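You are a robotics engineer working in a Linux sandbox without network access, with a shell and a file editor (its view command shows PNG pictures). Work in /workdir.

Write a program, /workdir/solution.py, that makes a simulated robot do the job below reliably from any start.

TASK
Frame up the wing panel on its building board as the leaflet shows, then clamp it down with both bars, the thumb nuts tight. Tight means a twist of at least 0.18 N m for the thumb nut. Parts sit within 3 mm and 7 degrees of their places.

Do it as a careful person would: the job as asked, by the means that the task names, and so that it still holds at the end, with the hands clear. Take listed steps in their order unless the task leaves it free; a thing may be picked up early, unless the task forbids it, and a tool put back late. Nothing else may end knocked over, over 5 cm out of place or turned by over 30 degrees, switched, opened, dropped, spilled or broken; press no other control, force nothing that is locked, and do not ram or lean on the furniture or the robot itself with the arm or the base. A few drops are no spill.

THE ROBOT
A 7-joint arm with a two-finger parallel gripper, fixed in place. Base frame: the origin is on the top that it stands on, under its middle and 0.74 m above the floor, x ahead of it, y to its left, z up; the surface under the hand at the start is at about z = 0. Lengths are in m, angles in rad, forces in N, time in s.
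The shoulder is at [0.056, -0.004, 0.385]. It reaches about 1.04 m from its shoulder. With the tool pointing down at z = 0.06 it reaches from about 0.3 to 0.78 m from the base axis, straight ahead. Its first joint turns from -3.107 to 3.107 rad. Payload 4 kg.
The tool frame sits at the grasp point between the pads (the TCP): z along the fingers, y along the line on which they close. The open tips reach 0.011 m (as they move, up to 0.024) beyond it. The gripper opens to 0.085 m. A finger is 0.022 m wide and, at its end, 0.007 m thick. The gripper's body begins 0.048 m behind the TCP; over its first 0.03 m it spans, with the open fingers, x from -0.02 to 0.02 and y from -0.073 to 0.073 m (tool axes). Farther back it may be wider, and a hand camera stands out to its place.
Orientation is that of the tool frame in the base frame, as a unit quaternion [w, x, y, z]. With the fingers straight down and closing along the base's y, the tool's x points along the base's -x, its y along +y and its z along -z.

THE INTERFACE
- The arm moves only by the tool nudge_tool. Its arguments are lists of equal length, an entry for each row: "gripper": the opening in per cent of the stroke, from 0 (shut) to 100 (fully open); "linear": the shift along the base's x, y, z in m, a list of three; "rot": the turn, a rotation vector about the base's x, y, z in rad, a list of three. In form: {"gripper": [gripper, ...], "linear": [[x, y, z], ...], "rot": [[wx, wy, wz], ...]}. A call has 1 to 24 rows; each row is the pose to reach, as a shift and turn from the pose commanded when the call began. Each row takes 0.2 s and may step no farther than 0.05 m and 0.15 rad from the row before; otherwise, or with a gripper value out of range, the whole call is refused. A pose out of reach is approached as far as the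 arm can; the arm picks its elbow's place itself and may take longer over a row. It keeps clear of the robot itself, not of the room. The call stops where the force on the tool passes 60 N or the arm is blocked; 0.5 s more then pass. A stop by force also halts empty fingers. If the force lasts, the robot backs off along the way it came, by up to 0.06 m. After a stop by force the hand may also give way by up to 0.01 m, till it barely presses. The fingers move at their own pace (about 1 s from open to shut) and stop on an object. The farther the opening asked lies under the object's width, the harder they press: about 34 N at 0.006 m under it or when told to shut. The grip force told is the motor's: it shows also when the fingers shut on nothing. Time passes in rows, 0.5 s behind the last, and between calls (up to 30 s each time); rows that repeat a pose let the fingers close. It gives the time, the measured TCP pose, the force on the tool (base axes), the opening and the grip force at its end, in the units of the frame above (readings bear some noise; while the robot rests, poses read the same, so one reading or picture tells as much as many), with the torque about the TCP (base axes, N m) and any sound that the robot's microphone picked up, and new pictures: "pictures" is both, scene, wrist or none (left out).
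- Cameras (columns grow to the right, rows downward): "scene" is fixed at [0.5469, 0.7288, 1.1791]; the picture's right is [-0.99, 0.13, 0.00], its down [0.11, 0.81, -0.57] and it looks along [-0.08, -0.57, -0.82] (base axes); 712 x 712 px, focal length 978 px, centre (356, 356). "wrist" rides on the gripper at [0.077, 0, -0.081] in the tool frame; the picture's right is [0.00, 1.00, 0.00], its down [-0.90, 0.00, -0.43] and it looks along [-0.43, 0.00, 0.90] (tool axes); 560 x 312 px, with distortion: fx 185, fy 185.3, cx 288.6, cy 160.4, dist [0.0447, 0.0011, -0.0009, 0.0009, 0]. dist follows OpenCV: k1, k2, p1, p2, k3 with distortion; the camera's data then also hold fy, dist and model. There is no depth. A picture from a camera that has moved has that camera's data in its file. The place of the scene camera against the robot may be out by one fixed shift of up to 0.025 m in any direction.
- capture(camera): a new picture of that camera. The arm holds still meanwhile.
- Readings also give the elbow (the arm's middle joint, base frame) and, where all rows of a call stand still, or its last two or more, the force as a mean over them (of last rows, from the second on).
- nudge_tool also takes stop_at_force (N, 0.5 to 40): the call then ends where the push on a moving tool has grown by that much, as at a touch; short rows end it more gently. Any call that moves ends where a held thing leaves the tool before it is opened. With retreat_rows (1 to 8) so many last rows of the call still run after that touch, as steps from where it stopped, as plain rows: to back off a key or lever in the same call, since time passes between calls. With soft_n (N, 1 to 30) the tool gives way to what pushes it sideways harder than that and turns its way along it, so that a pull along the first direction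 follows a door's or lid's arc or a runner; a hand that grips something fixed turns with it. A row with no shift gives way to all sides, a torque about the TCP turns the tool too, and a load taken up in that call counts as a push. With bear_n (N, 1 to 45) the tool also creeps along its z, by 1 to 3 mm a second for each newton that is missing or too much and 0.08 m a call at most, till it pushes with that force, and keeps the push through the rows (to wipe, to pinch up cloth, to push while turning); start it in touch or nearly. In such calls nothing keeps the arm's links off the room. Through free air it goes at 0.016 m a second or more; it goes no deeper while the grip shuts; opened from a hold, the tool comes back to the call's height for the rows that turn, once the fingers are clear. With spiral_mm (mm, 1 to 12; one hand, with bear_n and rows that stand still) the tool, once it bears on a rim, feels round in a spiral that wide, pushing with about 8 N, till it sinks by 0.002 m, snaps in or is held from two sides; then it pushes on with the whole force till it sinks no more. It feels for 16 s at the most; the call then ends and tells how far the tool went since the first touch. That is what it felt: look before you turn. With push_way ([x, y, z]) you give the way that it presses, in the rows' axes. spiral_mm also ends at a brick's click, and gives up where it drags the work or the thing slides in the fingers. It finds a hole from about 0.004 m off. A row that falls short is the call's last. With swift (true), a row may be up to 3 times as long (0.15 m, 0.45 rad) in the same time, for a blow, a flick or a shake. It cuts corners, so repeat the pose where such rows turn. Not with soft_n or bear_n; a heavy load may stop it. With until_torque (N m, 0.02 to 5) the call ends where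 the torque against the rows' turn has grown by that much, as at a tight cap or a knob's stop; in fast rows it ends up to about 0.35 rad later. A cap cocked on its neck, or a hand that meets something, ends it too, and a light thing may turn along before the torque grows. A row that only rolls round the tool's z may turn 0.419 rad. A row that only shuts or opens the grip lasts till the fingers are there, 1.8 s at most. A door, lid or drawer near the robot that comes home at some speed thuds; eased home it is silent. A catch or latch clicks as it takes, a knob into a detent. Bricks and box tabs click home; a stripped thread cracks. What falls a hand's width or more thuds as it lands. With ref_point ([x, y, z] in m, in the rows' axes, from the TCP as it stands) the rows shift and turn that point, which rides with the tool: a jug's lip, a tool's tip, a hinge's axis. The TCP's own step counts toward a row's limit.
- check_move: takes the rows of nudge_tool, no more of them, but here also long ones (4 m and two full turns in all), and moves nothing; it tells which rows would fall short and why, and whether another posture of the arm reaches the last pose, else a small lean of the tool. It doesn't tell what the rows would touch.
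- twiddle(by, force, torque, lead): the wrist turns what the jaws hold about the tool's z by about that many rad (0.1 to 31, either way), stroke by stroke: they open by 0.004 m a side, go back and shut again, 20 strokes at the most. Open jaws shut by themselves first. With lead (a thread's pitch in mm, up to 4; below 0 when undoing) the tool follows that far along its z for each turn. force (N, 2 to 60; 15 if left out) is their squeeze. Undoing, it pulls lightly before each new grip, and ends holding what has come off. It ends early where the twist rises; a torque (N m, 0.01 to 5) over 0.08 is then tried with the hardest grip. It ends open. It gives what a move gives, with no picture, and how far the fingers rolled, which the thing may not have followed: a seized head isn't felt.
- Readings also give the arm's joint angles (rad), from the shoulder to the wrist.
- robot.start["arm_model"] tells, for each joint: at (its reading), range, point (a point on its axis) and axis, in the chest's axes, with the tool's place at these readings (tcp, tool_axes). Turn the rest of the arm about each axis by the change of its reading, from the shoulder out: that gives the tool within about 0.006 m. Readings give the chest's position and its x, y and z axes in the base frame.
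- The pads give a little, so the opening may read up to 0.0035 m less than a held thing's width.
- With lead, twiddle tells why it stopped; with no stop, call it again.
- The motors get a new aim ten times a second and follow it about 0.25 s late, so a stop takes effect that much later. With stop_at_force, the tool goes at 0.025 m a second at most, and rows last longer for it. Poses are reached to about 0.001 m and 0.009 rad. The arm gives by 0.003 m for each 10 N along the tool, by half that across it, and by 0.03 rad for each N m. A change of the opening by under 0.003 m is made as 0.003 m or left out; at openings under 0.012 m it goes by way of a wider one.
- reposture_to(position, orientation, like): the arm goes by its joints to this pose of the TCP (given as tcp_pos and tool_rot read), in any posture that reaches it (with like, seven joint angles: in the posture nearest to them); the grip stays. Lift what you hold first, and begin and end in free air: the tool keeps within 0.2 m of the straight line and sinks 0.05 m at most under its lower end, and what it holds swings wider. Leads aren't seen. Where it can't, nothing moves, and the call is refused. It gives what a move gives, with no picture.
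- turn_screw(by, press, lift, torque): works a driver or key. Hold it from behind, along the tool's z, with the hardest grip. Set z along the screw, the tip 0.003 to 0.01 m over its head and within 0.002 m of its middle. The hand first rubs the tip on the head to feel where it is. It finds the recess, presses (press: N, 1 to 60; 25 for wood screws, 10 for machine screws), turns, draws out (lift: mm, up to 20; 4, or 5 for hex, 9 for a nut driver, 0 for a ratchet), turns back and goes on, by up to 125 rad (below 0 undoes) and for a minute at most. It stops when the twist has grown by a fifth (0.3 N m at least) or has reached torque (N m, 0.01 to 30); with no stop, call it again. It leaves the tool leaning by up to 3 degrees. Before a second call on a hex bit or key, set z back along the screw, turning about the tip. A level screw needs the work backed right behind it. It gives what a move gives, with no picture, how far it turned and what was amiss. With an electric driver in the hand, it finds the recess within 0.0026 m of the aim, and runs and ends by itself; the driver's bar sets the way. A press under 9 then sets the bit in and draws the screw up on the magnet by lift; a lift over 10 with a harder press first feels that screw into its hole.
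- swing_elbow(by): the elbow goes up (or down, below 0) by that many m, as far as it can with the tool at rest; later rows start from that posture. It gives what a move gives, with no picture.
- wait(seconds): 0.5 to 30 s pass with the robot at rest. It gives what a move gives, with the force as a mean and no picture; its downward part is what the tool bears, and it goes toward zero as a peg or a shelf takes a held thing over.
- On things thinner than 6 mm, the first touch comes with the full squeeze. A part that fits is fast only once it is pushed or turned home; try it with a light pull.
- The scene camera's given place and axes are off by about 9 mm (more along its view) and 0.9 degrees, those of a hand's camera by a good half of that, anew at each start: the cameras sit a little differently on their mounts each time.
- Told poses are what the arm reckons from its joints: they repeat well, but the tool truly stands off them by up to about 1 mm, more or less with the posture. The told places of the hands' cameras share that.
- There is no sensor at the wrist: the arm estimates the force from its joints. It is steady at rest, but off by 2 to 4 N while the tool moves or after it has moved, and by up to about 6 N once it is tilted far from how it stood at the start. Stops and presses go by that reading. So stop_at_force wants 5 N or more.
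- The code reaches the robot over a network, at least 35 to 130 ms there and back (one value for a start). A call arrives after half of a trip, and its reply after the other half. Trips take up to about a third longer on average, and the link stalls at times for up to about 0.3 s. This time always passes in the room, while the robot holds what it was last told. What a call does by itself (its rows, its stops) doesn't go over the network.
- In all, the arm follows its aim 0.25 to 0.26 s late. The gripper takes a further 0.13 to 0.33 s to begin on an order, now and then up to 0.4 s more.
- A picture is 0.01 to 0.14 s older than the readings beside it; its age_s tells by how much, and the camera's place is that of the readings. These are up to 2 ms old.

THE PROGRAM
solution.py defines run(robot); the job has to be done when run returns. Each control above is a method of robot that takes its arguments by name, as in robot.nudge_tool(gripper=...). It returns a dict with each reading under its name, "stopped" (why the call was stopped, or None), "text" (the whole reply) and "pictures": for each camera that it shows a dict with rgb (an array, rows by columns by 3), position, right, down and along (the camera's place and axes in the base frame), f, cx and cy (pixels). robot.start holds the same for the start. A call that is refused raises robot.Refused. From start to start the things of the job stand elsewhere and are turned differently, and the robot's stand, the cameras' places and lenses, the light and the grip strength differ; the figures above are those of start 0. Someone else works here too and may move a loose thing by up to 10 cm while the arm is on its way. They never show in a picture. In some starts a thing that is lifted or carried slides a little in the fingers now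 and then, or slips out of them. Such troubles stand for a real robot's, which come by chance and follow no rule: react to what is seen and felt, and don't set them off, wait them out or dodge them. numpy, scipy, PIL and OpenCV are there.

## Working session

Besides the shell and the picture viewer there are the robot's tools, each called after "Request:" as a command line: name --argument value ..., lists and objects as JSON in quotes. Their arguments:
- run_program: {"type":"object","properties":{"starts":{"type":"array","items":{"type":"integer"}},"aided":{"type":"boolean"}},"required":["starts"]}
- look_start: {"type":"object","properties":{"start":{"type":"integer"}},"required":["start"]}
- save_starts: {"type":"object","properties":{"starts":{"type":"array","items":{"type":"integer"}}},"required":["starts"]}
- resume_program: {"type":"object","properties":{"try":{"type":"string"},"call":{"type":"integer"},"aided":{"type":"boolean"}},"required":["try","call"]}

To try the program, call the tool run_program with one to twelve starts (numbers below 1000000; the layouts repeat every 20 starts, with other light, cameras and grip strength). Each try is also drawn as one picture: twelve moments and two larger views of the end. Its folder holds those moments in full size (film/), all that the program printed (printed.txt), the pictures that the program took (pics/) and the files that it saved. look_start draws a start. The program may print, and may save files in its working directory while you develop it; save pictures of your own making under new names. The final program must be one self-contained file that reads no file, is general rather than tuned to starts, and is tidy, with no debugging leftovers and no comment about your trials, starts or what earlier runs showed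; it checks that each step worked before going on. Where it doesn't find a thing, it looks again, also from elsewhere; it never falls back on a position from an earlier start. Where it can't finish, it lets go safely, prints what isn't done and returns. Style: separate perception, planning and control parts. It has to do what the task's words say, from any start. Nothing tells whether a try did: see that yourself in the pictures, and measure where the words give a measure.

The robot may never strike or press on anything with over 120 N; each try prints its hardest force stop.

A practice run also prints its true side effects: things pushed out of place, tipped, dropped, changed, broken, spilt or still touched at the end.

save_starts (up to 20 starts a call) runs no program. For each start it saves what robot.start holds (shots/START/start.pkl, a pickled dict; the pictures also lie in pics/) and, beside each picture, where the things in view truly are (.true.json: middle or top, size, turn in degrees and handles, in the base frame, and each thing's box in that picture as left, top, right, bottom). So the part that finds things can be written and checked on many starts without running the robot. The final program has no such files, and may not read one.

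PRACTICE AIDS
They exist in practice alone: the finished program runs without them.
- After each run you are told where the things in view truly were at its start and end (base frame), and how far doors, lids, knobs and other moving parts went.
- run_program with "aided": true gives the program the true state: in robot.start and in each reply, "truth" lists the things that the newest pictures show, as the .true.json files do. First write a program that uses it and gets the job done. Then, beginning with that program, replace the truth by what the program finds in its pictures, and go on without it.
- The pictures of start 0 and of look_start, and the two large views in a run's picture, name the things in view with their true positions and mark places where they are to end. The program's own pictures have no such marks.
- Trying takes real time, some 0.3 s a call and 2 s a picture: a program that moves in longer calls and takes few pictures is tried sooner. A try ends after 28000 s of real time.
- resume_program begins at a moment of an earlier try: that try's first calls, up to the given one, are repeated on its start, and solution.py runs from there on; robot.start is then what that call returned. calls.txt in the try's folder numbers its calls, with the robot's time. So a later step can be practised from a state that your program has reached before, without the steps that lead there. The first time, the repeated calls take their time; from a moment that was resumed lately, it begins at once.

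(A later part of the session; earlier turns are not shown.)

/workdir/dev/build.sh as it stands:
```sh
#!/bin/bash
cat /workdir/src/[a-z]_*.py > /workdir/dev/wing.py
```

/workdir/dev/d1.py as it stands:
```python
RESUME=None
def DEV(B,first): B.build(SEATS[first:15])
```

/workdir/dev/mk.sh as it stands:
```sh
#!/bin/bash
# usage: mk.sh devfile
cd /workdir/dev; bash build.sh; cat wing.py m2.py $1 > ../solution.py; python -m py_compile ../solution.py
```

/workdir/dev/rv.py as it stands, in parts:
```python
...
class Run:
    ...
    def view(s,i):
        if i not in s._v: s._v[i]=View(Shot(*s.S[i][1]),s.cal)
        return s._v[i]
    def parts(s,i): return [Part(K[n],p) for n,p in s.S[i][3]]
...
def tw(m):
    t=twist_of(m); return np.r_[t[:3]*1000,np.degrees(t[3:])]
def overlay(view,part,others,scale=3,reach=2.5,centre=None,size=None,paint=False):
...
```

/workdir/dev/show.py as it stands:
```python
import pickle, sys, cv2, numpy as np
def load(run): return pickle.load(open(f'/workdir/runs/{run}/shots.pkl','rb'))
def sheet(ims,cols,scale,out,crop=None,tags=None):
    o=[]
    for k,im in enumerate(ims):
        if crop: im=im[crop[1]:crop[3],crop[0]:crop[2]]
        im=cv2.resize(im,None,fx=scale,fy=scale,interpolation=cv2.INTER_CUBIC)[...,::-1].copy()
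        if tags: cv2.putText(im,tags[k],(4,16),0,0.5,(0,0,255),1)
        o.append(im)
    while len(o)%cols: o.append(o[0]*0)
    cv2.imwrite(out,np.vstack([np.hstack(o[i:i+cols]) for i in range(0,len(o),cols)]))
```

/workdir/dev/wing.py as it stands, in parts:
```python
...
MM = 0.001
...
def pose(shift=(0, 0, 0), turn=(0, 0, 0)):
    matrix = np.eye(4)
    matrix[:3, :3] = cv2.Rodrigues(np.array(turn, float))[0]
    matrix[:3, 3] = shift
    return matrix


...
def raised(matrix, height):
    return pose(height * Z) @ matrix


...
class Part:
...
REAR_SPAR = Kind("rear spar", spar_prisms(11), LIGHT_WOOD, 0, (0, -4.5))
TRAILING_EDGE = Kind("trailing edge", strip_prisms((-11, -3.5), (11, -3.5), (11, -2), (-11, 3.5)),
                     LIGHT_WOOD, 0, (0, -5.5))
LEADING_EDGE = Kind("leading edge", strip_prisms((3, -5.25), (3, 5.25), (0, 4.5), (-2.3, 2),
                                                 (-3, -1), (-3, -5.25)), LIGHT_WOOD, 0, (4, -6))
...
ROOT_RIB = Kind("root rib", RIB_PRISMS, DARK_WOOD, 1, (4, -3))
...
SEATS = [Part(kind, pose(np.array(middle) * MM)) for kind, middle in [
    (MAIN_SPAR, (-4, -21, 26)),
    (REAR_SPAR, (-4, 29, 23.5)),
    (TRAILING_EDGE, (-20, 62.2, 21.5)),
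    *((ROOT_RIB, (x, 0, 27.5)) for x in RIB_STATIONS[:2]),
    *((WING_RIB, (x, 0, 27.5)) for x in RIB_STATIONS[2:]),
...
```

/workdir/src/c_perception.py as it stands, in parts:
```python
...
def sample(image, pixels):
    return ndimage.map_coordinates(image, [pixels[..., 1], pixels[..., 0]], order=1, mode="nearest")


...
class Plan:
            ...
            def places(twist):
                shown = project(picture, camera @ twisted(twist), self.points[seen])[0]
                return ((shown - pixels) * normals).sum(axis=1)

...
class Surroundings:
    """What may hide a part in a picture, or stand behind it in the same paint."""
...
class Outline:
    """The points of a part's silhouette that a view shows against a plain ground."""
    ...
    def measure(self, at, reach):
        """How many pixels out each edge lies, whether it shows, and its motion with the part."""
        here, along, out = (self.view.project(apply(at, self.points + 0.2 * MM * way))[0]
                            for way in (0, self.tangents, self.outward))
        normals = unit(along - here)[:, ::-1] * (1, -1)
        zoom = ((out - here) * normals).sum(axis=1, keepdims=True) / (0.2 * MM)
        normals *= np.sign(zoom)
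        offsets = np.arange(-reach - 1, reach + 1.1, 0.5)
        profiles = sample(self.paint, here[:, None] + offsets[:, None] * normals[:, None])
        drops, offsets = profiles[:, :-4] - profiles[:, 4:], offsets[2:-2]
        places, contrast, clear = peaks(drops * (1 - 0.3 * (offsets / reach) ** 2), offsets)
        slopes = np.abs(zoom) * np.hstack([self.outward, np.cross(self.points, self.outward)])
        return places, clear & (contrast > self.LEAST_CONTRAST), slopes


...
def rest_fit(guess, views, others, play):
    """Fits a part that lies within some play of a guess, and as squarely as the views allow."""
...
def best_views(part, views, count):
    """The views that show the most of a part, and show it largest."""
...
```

Request:
run_program --starts '[0,2,7,13]' --aided true

```text
start 0: the program ran to its end; ended at 233 s after 149 calls; force stops 0; side effects: none; picture: runs/015_start0/film.png
truly, at the start (base frame, m): leading edge strip middle [0.496, -0.086, 0.017], turned -135.0 degrees; main spar middle [0.501, -0.114, 0.02], turned -135.0 degrees; rear spar middle [0.517, -0.129, 0.018], turned -135.0 degrees; top stringer middle [0.544, -0.134, 0.016], turned -135.0 degrees; trailing edge strip middle [0.565, -0.155, 0.016], turned -135.0 degrees; root rib middle [0.627, 0.214, 0.018], turned -135.0 degrees; root rib middle [0.589, 0.176, 0.018], turned -135.0 degrees; wing rib middle [0.646, 0.233, 0.018], turned -135.0 degrees; wing rib middle [0.608, 0.195, 0.018], turned -135.0 degrees; wing rib middle [0.57, 0.157, 0.018], turned -135.0 degrees; wing rib middle [0.225, -0.188, 0.018], turned -135.0 degrees; wing rib middle [0.206, -0.207, 0.018], turned -135.0 degrees; wing rib middle [0.187, -0.226, 0.018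], turned -135.0 degrees; wing rib middle [0.168, -0.246, 0.018], turned -135.0 degrees; wing rib middle [0.149, -0.265, 0.018], turned -135.0 degrees; wing tip block middle [0.311, -0.3, 0.017], turned -135.0 degrees
truly, at the end (base frame, m): leading edge strip middle [0.496, -0.086, 0.017], turned -135.0 degrees; main spar middle [0.364, 0.024, 0.026], turned -135.0 degrees; rear spar middle [0.4, -0.012, 0.024], turned -135.0 degrees; top stringer middle [0.543, -0.133, 0.016], turned -135.0 degrees; trailing edge strip middle [0.565, -0.154, 0.016], turned -135.0 degrees; root rib middle [0.627, 0.214, 0.018], turned -135.0 degrees; root rib middle [0.589, 0.176, 0.018], turned -135.0 degrees; wing rib middle [0.646, 0.233, 0.018], turned -135.0 degrees; wing rib middle [0.608, 0.195, 0.018], turned -135.0 degrees; wing rib middle [0.57, 0.157, 0.018], turned -135.0 degrees; wing rib middle [0.225, -0.188, 0.018], turned -135.0 degrees; wing rib middle [0.206, -0.207, 0.018], turned -135.0 degrees; wing rib middle [0.187, -0.226, 0.018], turned -135.0 degrees; wing rib middle [0.168, -0.246, 0.018], turned -135.0 degrees; wing rib middle [0.149, -0.265, 0.018], turned -135.0 degrees; wing tip block middle [0.311, -0.3, 0.017], turned -135.0 degrees
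FAILED at 2 Trouble('the trailing edge cannot be taken from where it lies')

start 2: the program ran to its end; ended at 523 s after 389 calls; force stops 0; side effects: none; picture: runs/015_start2/film.png
truly, at the start (base frame, m): leading edge strip middle [0.567, -0.016, 0.017], turned -135.0 degrees; main spar middle [0.572, -0.043, 0.02], turned -135.0 degrees; rear spar middle [0.583, -0.064, 0.018], turned -135.0 degrees; top stringer middle [0.614, -0.063, 0.016], turned -135.0 degrees; trailing edge strip middle [0.636, -0.084, 0.016], turned -135.0 degrees; root rib middle [0.698, 0.285, 0.018], turned -135.0 degrees; root rib middle [0.66, 0.247, 0.018], turned -135.0 degrees; wing rib middle [0.717, 0.304, 0.018], turned -135.0 degrees; wing rib middle [0.679, 0.266, 0.018], turned -135.0 degrees; wing rib middle [0.641, 0.228, 0.018], turned -135.0 degrees; wing rib middle [0.296, -0.118, 0.018], turned -135.0 degrees; wing rib middle [0.277, -0.137, 0.018], turned -135.0 degrees; wing rib middle [0.258, -0.156, 0.018], turned -135.0 degrees; wing rib middle [0.238, -0.175, 0.018], turned -135.0 degrees; wing rib middle [0.219, -0.194, 0.018], turned -135.0 degrees; wing tip block middle [0.388, -0.224, 0.017], turned -139.0 degrees
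truly, at the end (base frame, m): leading edge strip middle [0.567, -0.016, 0.017], turned -135.0 degrees; main spar middle [0.434, 0.094, 0.029], turned -135.0 degrees; rear spar middle [0.465, 0.064, 0.026], turned -138.0 degrees; top stringer middle [0.614, -0.063, 0.016], turned -135.0 degrees; trailing edge strip middle [0.505, 0.047, 0.022], turned -135.0 degrees; root rib middle [0.698, 0.285, 0.018], turned -135.0 degrees; root rib middle [0.579, 0.208, 0.029], turned -135.0 degrees; wing rib middle [0.717, 0.304, 0.018], turned -135.0 degrees; wing rib middle [0.679, 0.266, 0.018], turned -135.0 degrees; wing rib middle [0.641, 0.228, 0.018], turned -135.0 degrees; wing rib middle [0.296, -0.118, 0.018], turned -135.0 degrees; wing rib middle [0.277, -0.137, 0.018], turned -135.0 degrees; wing rib middle [0.258, -0.156, 0.018], turned -135.0 degrees; wing rib middle [0.238, -0.175, 0.018], turned -135.0 degrees; wing rib middle [0.219, -0.194, 0.018], turned -135.0 degrees; wing tip block middle [0.388, -0.224, 0.017], turned -139.0 degrees
FAILED at 3 Trouble('no root rib was found')

start 7: the program ran to its end; ended at 536 s after 413 calls; force stops 0; side effects: none; picture: runs/015_start7/film.png
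truly, at the start (base frame, m): leading edge strip middle [0.412, 0.19, 0.017], turned -90.0 degrees; main spar middle [0.435, 0.174, 0.02], turned -90.0 degrees; rear spar middle [0.457, 0.174, 0.018], turned -90.0 degrees; top stringer middle [0.479, 0.19, 0.016], turned -90.0 degrees; trailing edge strip middle [0.509, 0.19, 0.016], turned -90.0 degrees; root rib middle [0.292, 0.495, 0.018], turned -90.0 degrees; root rib middle [0.292, 0.441, 0.018], turned -90.0 degrees; wing rib middle [0.292, 0.522, 0.018], turned -90.0 degrees; wing rib middle [0.292, 0.468, 0.018], turned -90.0 degrees; wing rib middle [0.292, 0.414, 0.018], turned -90.0 degrees; wing rib middle [0.292, -0.074, 0.018], turned -90.0 degrees; wing rib middle [0.292, -0.101, 0.018], turned -90.0 degrees; wing rib middle [0.292, -0.128, 0.018], turned -90.0 degrees; wing rib middle [0.292, -0.155, 0.018], turned -90.0 degrees; wing rib middle [0.292, -0.182, 0.018], turned -90.0 degrees; wing tip block middle [0.431, -0.083, 0.017], turned -87.0 degrees
truly, at the end (base frame, m): leading edge strip middle [0.412, 0.19, 0.017], turned -90.0 degrees; main spar middle [0.24, 0.174, 0.029], turned -91.0 degrees; rear spar middle [0.291, 0.174, 0.024], turned -90.0 degrees; top stringer middle [0.479, 0.19, 0.016], turned -90.0 degrees; trailing edge strip middle [0.321, 0.19, 0.024], turned -92.0 degrees; root rib middle [0.263, 0.319, 0.027], turned -90.0 degrees; root rib middle [0.263, 0.357, 0.027], turned -90.0 degrees; wing rib middle [0.292, 0.522, 0.018], turned -90.0 degrees; wing rib middle [0.292, 0.468, 0.018], turned -90.0 degrees; wing rib middle [0.292, 0.414, 0.018], turned -90.0 degrees; wing rib middle [0.292, -0.074, 0.018], turned -90.0 degrees; wing rib middle [0.292,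 -0.101, 0.018], turned -90.0 degrees; wing rib middle [0.292, -0.128, 0.018], turned -90.0 degrees; wing rib middle [0.292, -0.155, 0.018], turned -90.0 degrees; wing rib middle [0.292, -0.182, 0.018], turned -90.0 degrees; wing tip block middle [0.431, -0.083, 0.017], turned -87.0 degrees
FAILED at 4 Trouble('the root rib would not go home')

start 13: the program ran to its end; ended at 443 s after 326 calls; force stops 0; side effects: none; picture: runs/015_start13/film.png
truly, at the start (base frame, m): leading edge strip middle [0.426, -0.157, 0.017], turned -135.0 degrees; main spar middle [0.431, -0.184, 0.02], turned -135.0 degrees; rear spar middle [0.446, -0.2, 0.018], turned -135.0 degrees; top stringer middle [0.473, -0.204, 0.016], turned -135.0 degrees; trailing edge strip middle [0.494, -0.225, 0.016], turned -135.0 degrees; root rib middle [0.557, 0.143, 0.018], turned -135.0 degrees; root rib middle [0.518, 0.105, 0.018], turned -135.0 degrees; wing rib middle [0.576, 0.163, 0.018], turned -135.0 degrees; wing rib middle [0.538, 0.124, 0.018], turned -135.0 degrees; wing rib middle [0.499, 0.086, 0.018], turned -135.0 degrees; wing rib middle [0.154, -0.259, 0.018], turned -135.0 degrees; wing rib middle [0.135, -0.278, 0.018], turned -135.0 degrees; wing rib middle [0.116, -0.297, 0.018], turned -135.0 degrees; wing rib middle [0.097, -0.316, 0.018], turned -135.0 degrees; wing rib middle [0.078, -0.335, 0.018], turned -135.0 degrees; wing tip block middle [0.24, -0.371, 0.017], turned -135.0 degrees
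truly, at the end (base frame, m): leading edge strip middle [0.426, -0.157, 0.017], turned -135.0 degrees; main spar middle [0.294, -0.047, 0.026], turned -135.0 degrees; rear spar middle [0.329, -0.083, 0.024], turned -135.0 degrees; top stringer middle [0.473, -0.204, 0.016], turned -135.0 degrees; trailing edge strip middle [0.364, -0.095, 0.022], turned -135.0 degrees; root rib middle [0.557, 0.143, 0.018], turned -135.0 degrees; root rib middle [0.438, 0.067, 0.028], turned -135.0 degrees; wing rib middle [0.576, 0.163, 0.018], turned -135.0 degrees; wing rib middle [0.538, 0.124, 0.018], turned -135.0 degrees; wing rib middle [0.499, 0.086, 0.018], turned -135.0 degrees; wing rib middle [0.154, -0.259, 0.018], turned -135.0 degrees; wing rib middle [0.135, -0.278, 0.018], turned -135.0 degrees; wing rib middle [0.116, -0.297, 0.018], turned -135.0 degrees; wing rib middle [0.097, -0.316, 0.018], turned -135.0 degrees; wing rib middle [0.078, -0.335, 0.018], turned -135.0 degrees; wing tip block middle [0.24, -0.371, 0.017], turned -135.0 degrees
FAILED at 3 Trouble('the root rib would not go home')
```

```bash
cd /workdir; chmod +x dev/*.sh; dev/mk.sh d1.py; grep -c rest_fit solution.py; grep -v -e settled -e 'fit pick' runs/015_start0/log.txt | tail -22 | cut -c1-190; echo; grep -v -e settled  runs/015_start7/log.txt | sed -n '/^3 root/,$p' | cut -c1-170 | head -50
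```

```text
6
  File "solution.py", line 1441, in run
    DEV(B,first)
    ~~~^^^^^^^^^
  File "solution.py", line 1448, in DEV
    def DEV(B,first): B.build(SEATS[first:15])
                      ~~~~~~~^^^^^^^^^^^^^^^^^
  File "solution.py", line 1283, in build
    self.install(seat)
    ~~~~~~~~~~~~^^^^^^
  File "solution.py", line 1420, in install
    i=SEATS.index(seat); STATE['tag']=i; dump(B,'state%d.pkl'%i); say(i,seat.kind.name,'call',STATE.get('n'),'t',s.arm.reading['time_s']); f(s,seat)
                                                                                                                                           ~^^^^^^^^
  File "solution.py", line 1298, in install
    self.bring(part, seat)
    ~~~~~~~~~~^^^^^^^^^^^^
  File "solution.py", line 1357, in bring
    grip, goal = self.pick(part, goals)
                 ~~~~~~~~~^^^^^^^^^^^^^
  File "solution.py", line 1321, in pick
    raise Trouble(f"the {kind.name} cannot be taken from where it lies")
<run_path>.Trouble: the trailing edge cannot be taken from where it lies


3 root rib call 214 t 298.7
   grasp [-270.9141   31.6197   18.0856] (array([-0. ,  4. , 23.1]), np.float64(90.0), array([-0.1577,  0.9201,  0.    ]), np.float64(0.014))
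   fit pick #69 0.92 68 [-0.5192 -2.0992 -0.018   0.0217  0.0269  0.3187] true-est [ 0.151   0.9751 -0.082 ] yaw 0.2 tilt 0.0
   touch [ 0.1138 -0.2709  0.2119] [ 1.8  2.9 -0.1]  call 220
   fit held #70 1.00 22 [ 0.003   0.1869 -0.0115 -0.004  -0.0004  0.001 ] true-est [ 0.0017  1.4575 -0.5297] yaw 0.2 tilt 0.0
   touch [ 0.4599 -0.2198  0.2398] [0.5 1.9 1.3]  call 225
   fit locate #73 0.95 89 [-1.2326  1.8264  0.4465 -1.5413 -0.4887 -0.146 ] true-est [ 0.5367 -1.1694  1.8145] yaw 0.3 tilt 0.0
   misfit 3.1 1.5 [-0.8367  1.6694 -1.3145 -1.3946 -0.3378 -0.3177] | seat true-est [-0.3  0.5  0.5] yaw -0.0 tilt 0.0
   grasp [-187.8367    1.6694   26.1855] (array([-0. ,  4. , 25.1]), np.float64(90.0), array([-1.3955, -0.334 ,  0.    ]), np.float64(0.014))
   fit pick #74 1.00 49 [ 0.4154  0.1262 -0.0023  0.002  -0.0127  0.134 ] true-est [ 0.1205 -1.2932  1.8174] yaw 0.2 tilt 0.0
   touch [ 0.6507 -0.2617  0.3797] [0.7 1.5 0. ]  call 237
   fit held #75 1.00 10 [-0.0381 -2.1852 -0.064  -0.017  -0.0002  0.0059] true-est [-0.1099  0.7623  1.2008] yaw -0.2 tilt 1.0
   touch [-0.055  -0.3752  0.2271] [ 2.9  0.2 -0.4]  call 242
   fit locate #78 0.97 98 [ 0.0446  1.8014 -0.0006 -1.3659 -1.5871 -0.5388] true-est [-0.2892 -0.9873  2.2833] yaw 0.3 tilt 0.0
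   misfit 3.2 2.0 [-0.0108  1.4873 -1.7833 -1.2264 -1.5596 -0.3651] | seat true-est [-0.3  0.5  0.5] yaw -0.0 tilt 0.0
   grasp [-187.0108    1.4873   25.7167] (array([-0. ,  4. , 25.1]), np.float64(90.0), array([-1.2314, -1.5557,  0.    ]), np.float64(0.014))
   fit pick #79 1.00 47 [-0.1709  0.3685 -0.005   0.004   0.0076  0.231 ] true-est [-0.121  -1.3567  2.3008] yaw 0.1 tilt 0.0
   touch [-0.064   0.0455  0.0558] [2.  0.6 0. ]  call 253
   fit held #80 0.91 20 [-0.117  -0.9424 -0.4135 -0.063   0.0022  0.0172] true-est [-0.2781 -0.2658  1.7157] yaw -0.2 tilt 1.0
   touch [-0.134  -0.024  -0.1155] [1.1 1.6 0.7]  call 259
   fit locate #83 0.98 93 [ 0.2101  0.974   1.3985 -1.1326 -0.6971 -0.0206] true-est [-0.3759 -0.4405  1.2154] yaw -0.2 tilt 0.0
   misfit 2.0 1.3 [ 0.0759  0.9405 -0.7154 -1.1548 -0.6677  0.1663] | seat true-est [-0.3  0.5  0.5] yaw -0.0 tilt 0.0
4 root rib call 266 t 362.2
   grasp [-324.8595   31.2275   17.7724] (array([-0. ,  4. , 21.1]), np.float64(90.0), array([ 0.718,  3.438, -0.   ]), np.float64(0.014))
   fit pick #84 0.86 64 [-0.3883 -1.4628 -0.0574  0.0393  0.0233 -0.0147] true-est [-0.0442  0.7334  0.2797] yaw 0.2 tilt 0.0
   touch [ 0.4422 -0.5857 -0.0403] [ 1.9  0.3 -0.7]  call 271
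   fit held #85 0.92 11 [-0.0283 -0.3969 -0.1395 -0.0202 -0.      0.0045] true-est [-0.0945  1.3871  0.3753] yaw 0.2 tilt 1.0
   touch [-0.5388  0.1473  0.8222] [0.3 1.5 3.2]  call 279
   fit locate #88 0.95 119 [ 0.3356  2.1284 -1.122  -1.9723  0.9652  0.1723] true-est [-0.0845 -0.8723  2.8066] yaw -0.1 tilt 0.0
   misfit 4.5 2.0 [-0.2155  2.3723 -2.3066 -1.7223  0.9936  0.1204] | seat true-est [-0.3  1.5  0.5] yaw -0.0 tilt 0.0
   grasp [-149.2155    2.3723   25.1934] (array([-0. ,  4. , 21.1]), np.float64(90.0), array([-1.7233,  0.9918,  0.    ]), np.float64(0.014))
   fit pick #89 1.00 44 [ 0.1567  0.072  -0.0023  0.0017 -0.0166 -0.0769] true-est [-0.241  -0.9445  2.8138] yaw -0.0 tilt 0.0
   touch [ 0.2125  0.2856 -0.0977] [1.3 1.7 0.3]  call 290
   fit held #90 0.86 18 [-0.0277 -0.5198 -0.0688 -0.0107  0.0007  0.0044] true-est [-0.4601 -0.6403  2.4976] yaw -0.2 tilt 1.0
   touch [-0.6253  0.0565  5.5777] [2.9 0.7 0.9] stop call 297
   rub [-149.8975    5.1548   51.5495] [ 2.7 -0.2  9.1]
   fit locate #93 0.96 114 [ 1.2192 -0.4103  4.3383 -3.8374  1.3587  0.5299] true-est [-0.5164 -0.4461  0.3587] yaw -0.1 tilt 3.0
   misfit 10.8 4.4 [ 0.2164 -0.0539  7.1413 -4.145   1.5145  0.1326] | seat true-est [-0.3 -0.5  7.5] yaw -0.0 tilt 3.0
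   grasp [-148.7836   -0.0539   34.6413] (array([-0. ,  4. , 21.1]), np.float64(90.0), array([-4.1467,  1.5097,  0.    ]), np.float64(0.014))
   fit pick #94 1.00 43 [-0.1507  0.1159 -0.0043  0.0025 -0.022  -0.4   ] true-est [-0.3653 -0.5612  0.3673] yaw 0.3 tilt 3.0
   touch [ 0.3054 -0.2047  0.1655] [1.  1.4 0.6]  call 311
   fit held #95 1.00 21 [-0.0409 -0.9341 -0.07   -0.0204  0.0013  0.0063] true-est [-0.2559  0.5409  0.0518] yaw -0.1 tilt 1.0
   touch [-0.4343 -0.0628  1.334 ] [0.2 1.7 2.7]  call 316
   fit locate #98 0.92 121 [-0.0029 -0.2453 -1.2706 -0.3946  2.2876  0.2713] true-est [0.0971 0.8897 1.4188] yaw 0.7 tilt 0.0
   misfit 2.6 2.3 [-0.3971 -0.3897 -1.9188 -0.6038  2.1993  0.3286] | seat true-est [-0.3  0.5 -0.5] yaw 1.0 tilt 0.0
   grasp [-149.3971   -0.3897   25.5812] (array([-0. ,  4. , 21.1]), np.float64(90.0), array([-0.6101,  2.1975,  0.    ]), np.float64(0.014))
   fit pick #99 1.00 51 [ 0.36   -0.0381 -0.0001  0.0004 -0.0233  0.0817] true-est [-0.2629  0.9258  1.4323] yaw 0.6 tilt 0.0
   touch [-0.2567 -0.9605 -0.338 ] [1.2 2.1 0. ]  call 328
   fit held #100 1.00 14 [-0.0108 -1.2309  0.0761 -0.0152  0.0001  0.0024] true-est [0.5799 2.0563 1.8976] yaw 0.3 tilt 1.0
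   touch [-1.0306  0.1758  6.9952] [1.8 1.4 1. ] stop call 334
```

```bash
cd /workdir/dev; cat > t22.py <<'EOF'
from rv import *
R=Run('015_start7'); ims=[]
seat=SEATS[3]; oth=SEATS[:3]
for i in (69,70,71,72,73): 
    p=seat
    if i==70: p=Part(ROOT_RIB,raised(seat.pose,0.024))
    if i==69: p=Part(ROOT_RIB,pose(np.array([-271.3,30.5,17.5])*MM))
    ims.append(overlay(R.view(i),p,oth,scale=4,centre=p.middle+(0,0.01*(i<71),0),size=(380,900)))
sheet(ims,5,1,'/workdir/v/a.png')
EOF
python t22.py
```

```text
(no output)
```

View /workdir/v/a.png

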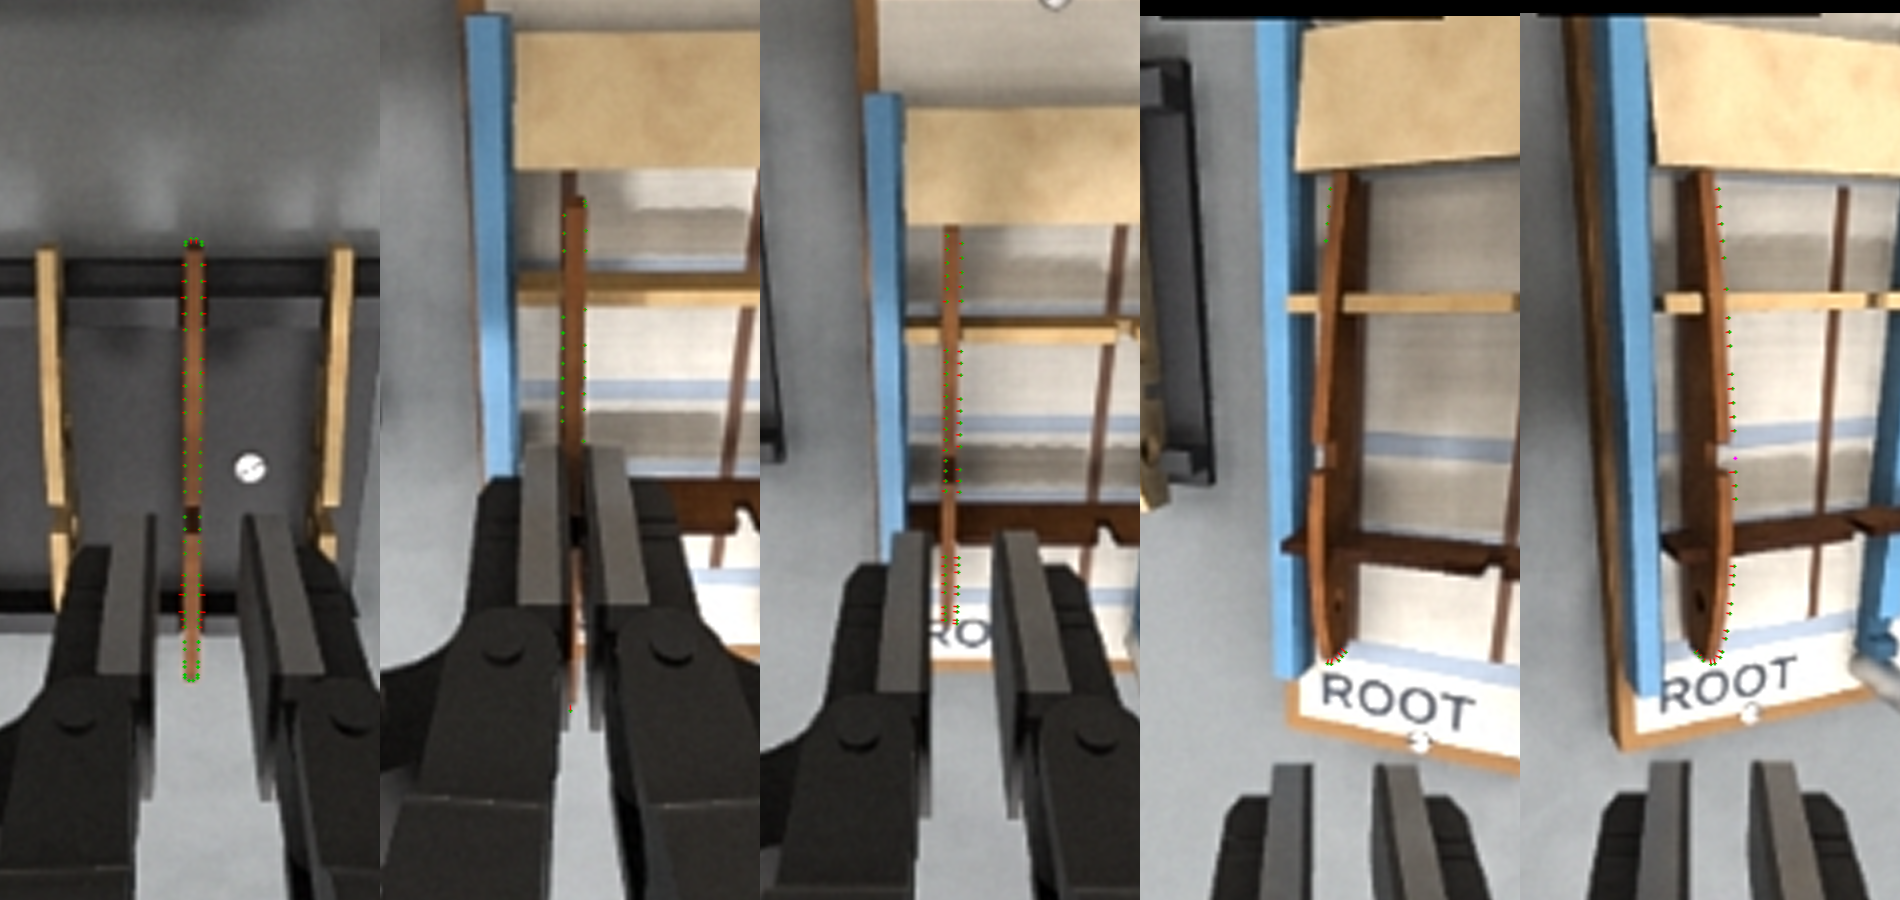

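```bash
cd /workdir; python - <<'EOF'
p='src/c_perception.py'; s=open(p).read()
s=s.replace('''        slopes = np.abs(zoom) * np.hstack([self.outward, np.cross(self.points, self.outward)])
        return places, clear & (contrast > self.LEAST_CONTRAST), slopes
''','''        for _ in range(2):
            places += self._off_middle(here + places[:, None] * normals, normals)
        slopes = np.abs(zoom) * np.hstack([self.outward, np.cross(self.points, self.outward)])
        return places, clear & (contrast > self.LEAST_CONTRAST), slopes

    def _off_middle(self, pixels, normals):
        """How far beyond each pixel the colour is halfway from the part's to the ground's."""
        line = pixels[:, None] + np.linspace(-1.5, 1.5, 5)[:, None] * normals[:, None]
        colours = np.stack([sample(self.view.rgb[..., k], line) for k in range(3)], axis=-1)
        change = colours[:, 0] - colours[:, -1]
        middle = colours[:, 1:-1].mean(axis=1) - colours[:, [0, -1]].mean(axis=1)
        return np.clip(3 * (middle * change).sum(axis=1) / (norm(change, axis=1) ** 2 + 0.003), -0.5, 0.5)
''')
open(p,'w').write(s)
EOF
cd dev; bash build.sh; cat > t23.py <<'EOF'
from rv import *
import wing
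NOM={'main spar':(-4,173.5,20),'rear spar':(-4,195.5,17.5),'trailing edge':(-20,247.5,15.5),'leading edge':(-20,150.5,17.25),'top stringer':(-20,217.5,15.5)}
orig=Outline._off_middle
for mode in (0,1):
  Outline._off_middle=orig if mode else (lambda s,p,n:0)
  E={}
  for run in ('015_start0','015_start2','015_start7','015_start13','014_start9'):
    R=Run(run); P=R.parts(29); V=[R.view(i) for i in range(1,28) if R.S[i][1][0]=='wrist']
    for p in P:
        f=rest_fit(p,best_views(p,V,9),[q for q in P if q is not p],2*MM); m=f.part.middle*1000
        if p.kind.name in NOM: E.setdefault(p.kind.name,[]).append(np.r_[m-NOM[p.kind.name],f.support])
        if 'rib' in p.kind.name: E.setdefault(p.kind.name,[]).append(np.r_[(abs(m[0])-244+13.5)%27-13.5,m[1]-30.5,m[2]-17.5,f.support])
  for k,v in E.items(): print(mode,k.ljust(14),np.mean(v,0),np.std(v,0),np.abs(v).max(0))
  for run,k,ids in (('015_start7',3,(71,72,73)),('015_start7',4,(86,87,88)),('015_start0',0,(31,32,33))):
    R=Run(run); f=rest_fit(SEATS[k],[R.view(i) for i in ids],SEATS[:k],3*MM); print(run,k,tw(inv(SEATS[k].pose)@f.part.pose),f.support,f.matches)
EOF
python t23.py
```

```text
0 main spar      [-0.02 -0.51 -0.22  0.89] [0.09 0.06 0.06 0.02] [0.17 0.58 0.31 0.9 ]
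0 rear spar      [ 1.24 -1.05  0.34  0.89] [2.59 0.24 1.08 0.03] [6.42 1.49 1.8  0.92]
0 trailing edge  [-0.24 -0.38 -0.23  0.94] [0.18 0.09 0.17 0.03] [0.48 0.55 0.48 0.97]
0 leading edge   [-0.15  0.11  0.02  0.96] [0.23 0.8  1.14 0.02] [0.37 1.14 1.53 0.98]
0 top stringer   [-0.18 -0.63  0.78  0.96] [0.73 0.13 0.16 0.02] [1.19 0.79 1.04 0.99]
0 root rib       [0.07 0.55 0.44 0.81] [0.11 0.6  0.2  0.04] [0.3  1.46 0.67 0.88]
0 wing rib       [-0.05  0.3   0.71  0.8 ] [0.28 0.46 0.56 0.06] [0.69 1.44 2.54 0.92]
015_start7 3 [-0.82  1.17 -0.58 -0.   -0.   -0.17] 0.9659090909090909 85
015_start7 4 [-0.15  1.24 -1.4  -0.    0.    0.15] 0.9658119658119658 113
015_start0 0 [ 0.33 -0.17 -0.65 -0.    0.    0.04] 0.9281045751633987 142
1 main spar      [ 0.04 -0.45 -0.21  0.91] [0.05 0.07 0.03 0.01] [0.09 0.56 0.24 0.91]
1 rear spar      [ 1.35 -0.98 -0.19  0.84] [2.58 0.18 1.   0.03] [6.51 1.3  2.12 0.87]
1 trailing edge  [-0.2  -0.39 -0.16  0.97] [0.06 0.08 0.17 0.02] [0.25 0.55 0.43 0.99]
1 leading edge   [-0.01  0.34 -0.33  0.95] [0.22 0.66 0.93 0.02] [0.29 1.26 1.52 0.98]
1 top stringer   [-0.16 -0.66  0.54  0.98] [0.1  0.13 0.2  0.01] [0.27 0.87 0.79 0.99]
1 root rib       [ 0.   -0.02  0.09  0.85] [0.13 0.32 0.35 0.07] [0.19 0.57 0.88 0.94]
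1 wing rib       [-0.02 -0.21  0.22  0.85] [0.29 0.13 0.32 0.06] [0.66 0.49 0.88 0.92]
015_start7 3 [-0.76  0.93 -2.35 -0.    0.   -0.03] 0.9482758620689655 110
015_start7 4 [-0.19  1.27 -4.1  -0.   -0.    0.12] 0.9069767441860465 156
015_start0 0 [ 0.58 -0.17 -0.43 -0.    0.    0.02] 0.9276315789473685 141
```

```bash
cd /workdir/dev; cat > t24.py <<'EOF'
from rv import *
for run in ('015_start0','015_start2','015_start7','015_start13','014_start9'):
    R=Run(run); P=R.parts(29); V=[R.view(i) for i in range(1,28) if R.S[i][1][0]=='wrist']
    for p in P:
        if p.kind in (LEADING_EDGE,TRAILING_EDGE,REAR_SPAR):
            f=rest_fit(p,best_views(p,V,9),[q for q in P if q is not p],2*MM); print(run,p.kind.name.ljust(14),tw(p.pose),tw(f.part.pose),'%.2f'%f.support)
R=Run('015_start7'); ims=[]
for k,ids in ((4,(86,87,88)),):
  for i in ids:
    p=SEATS[k]; v=R.view(i); o=Outline(v,p,Surroundings(SEATS[:k],'warm')); pl,sh,sl=o.measure(p.pose,2.5)
    print(i,v.eye*1000); 
    for q,a,b,out in zip(o.points*1000,pl,sh,o.outward):
        if b and int(q[1])%4==0: print('    ',q,out,'%.2f'%a)
    ims.append(overlay(v,p,SEATS[:k],scale=7,centre=p.middle,size=(500,1000)))
sheet(ims,3,1,'/workdir/v/a.png')
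EOF
python t24.py
```

```text
015_start0 rear spar      [ -4.22 194.35  16.92   3.57  -0.39   0.11] [ -4.05 194.69  17.74  -0.     0.     0.04] 0.87
015_start0 trailing edge  [-20.32 247.16  15.2    3.19  -0.08  -0.  ] [-20.24 247.16  15.47  -0.    -0.    -0.02] 0.99
015_start0 leading edge   [-20.34 150.06  18.    -2.04   0.01   0.02] [-20.28 150.41  17.54   0.     0.    -0.  ] 0.98
015_start2 rear spar      [  2.45 194.08  16.11   4.14   0.08   0.14] [  2.51 194.2   15.38   0.     0.     0.22] 0.79
015_start2 trailing edge  [-20.42 247.09  15.28   6.66  -0.06  -0.01] [-20.23 247.12  15.4    0.    -0.    -0.02] 0.96
015_start2 leading edge   [-19.92 151.63  16.06  -5.9    0.02  -0.01] [-19.8  151.76  15.88 -10.59   0.03  -0.01] 0.93
015_start7 rear spar      [ -4.08 194.44  18.39   2.48   0.04   0.04] [ -3.91 194.63  17.49   0.     0.     0.08] 0.83
015_start7 trailing edge  [-20.47 246.89  14.86   5.46  -0.09  -0.05] [-20.16 246.95  15.07   0.    -0.    -0.03] 0.94
015_start7 leading edge   [-19.98 151.47  15.8   -5.91   0.     0.02] [-19.71 151.51  15.73  -9.23  -0.02  -0.01] 0.95
015_start13 rear spar      [ -4.22 194.7   18.46   0.75   0.02   0.03] [ -4.09 194.65  17.76  -0.     0.     0.05] 0.87
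015_start13 trailing edge  [-20.1  247.18  14.92   3.91  -0.02  -0.03] [-20.25 247.17  15.21   0.    -0.    -0.01] 0.98
015_start13 leading edge   [-20.32 149.99  18.09  -1.32  -0.03   0.04] [-20.12 150.35  17.49   0.     0.     0.03] 0.98
014_start9 rear spar      [ -4.1  194.16  17.55   4.34  -0.27   0.12] [ -3.7  194.46  18.2   -0.     0.     0.05] 0.84
014_start9 trailing edge  [-20.09 247.09  15.37   6.04  -0.01   0.01] [-20.11 247.14  15.54   0.     0.    -0.  ] 0.96
014_start9 leading edge   [-20.32 149.92  18.38  -2.94   0.07   0.  ] [-20.13 150.15  17.97  -0.     0.    -0.01] 0.94
86 [-153.81   81.43  181.36]
     [ -1.5  -48.09  -9.5 ] [-1.    0.   -0.02] 0.20
     [ -1.5  -36.43  -9.5 ] [-1.    0.   -0.02] 0.54
     [ -1.5  -16.03  -9.5 ] [-1.    0.   -0.02] 0.82
     [-1.5  -4.37 -9.5 ] [-1.    0.   -0.02] 0.80
     [-1.5   4.37 -9.5 ] [-1.    0.   -0.02] 0.48
     [-1.5  16.03 -9.5 ] [-1.    0.   -0.02] 0.53
     [-1.5  36.43 -9.5 ] [-1.    0.   -0.02] 0.78
     [-1.5  48.09 -9.5 ] [-1.    0.   -0.02] 0.58
     [ 1.5  48.17 -1.25] [1.   0.01 0.04] -0.43
     [ 1.5  36.83  1.75] [1.   0.01 0.04] -0.26
     [ 1.5 24.   4.7] [1.   0.01 0.04] -0.40
     [ 1.5  16.33  6.25] [1.   0.01 0.04] -0.31
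     [1.5  8.33 7.6 ] [1.   0.01 0.04] -0.28
     [1.5 0.2 8.7] [1.   0.   0.04] -0.63
     [  1.5  -32.67   8.  ] [ 1.   -0.01  0.05] -0.24
     [  1.5  -40.33   5.97] [ 1.   -0.02  0.06] -0.17
87 [-103.23   37.83  185.08]
     [-1.5  48.17 -1.25] [-0.95  0.08  0.29] -0.30
     [-1.5  36.83  1.75] [-0.95  0.08  0.29] -0.50
     [-1.5 24.   4.7] [-0.96  0.06  0.29] -0.53
     [-1.5  16.33  6.25] [-0.96  0.05  0.29] -0.73
     [-1.5   8.33  7.6 ] [-0.96  0.05  0.29] -0.41
     [-1.5 -8.2  9.3] [-0.95  0.02  0.3 ] -0.32
     [ -1.5  -32.67   8.  ] [-0.94 -0.07  0.33] -0.43
     [ -1.5  -40.33   5.97] [-0.93 -0.13  0.35] -0.81
88 [-216.23   31.13  179.59]
     [ 1.5  48.17 -1.25] [0.9  0.11 0.42] -1.19
     [ 1.5  36.83  1.75] [0.9  0.11 0.42] -0.79
     [ 1.5 24.   4.7] [0.9  0.09 0.42] -1.07
     [ 1.5  16.33  6.25] [0.91 0.07 0.42] -1.05
     [1.5  8.33 7.6 ] [0.91 0.07 0.42] -0.96
     [1.5 0.2 8.7] [0.9  0.03 0.43] 0.84
     [ 1.5 -8.2  9.3] [0.9  0.03 0.43] -0.02
     [  1.5  -32.67   8.  ] [ 0.88 -0.1   0.47] -0.89
     [  1.5  -40.33   5.97] [ 0.86 -0.17  0.49] -0.58
```

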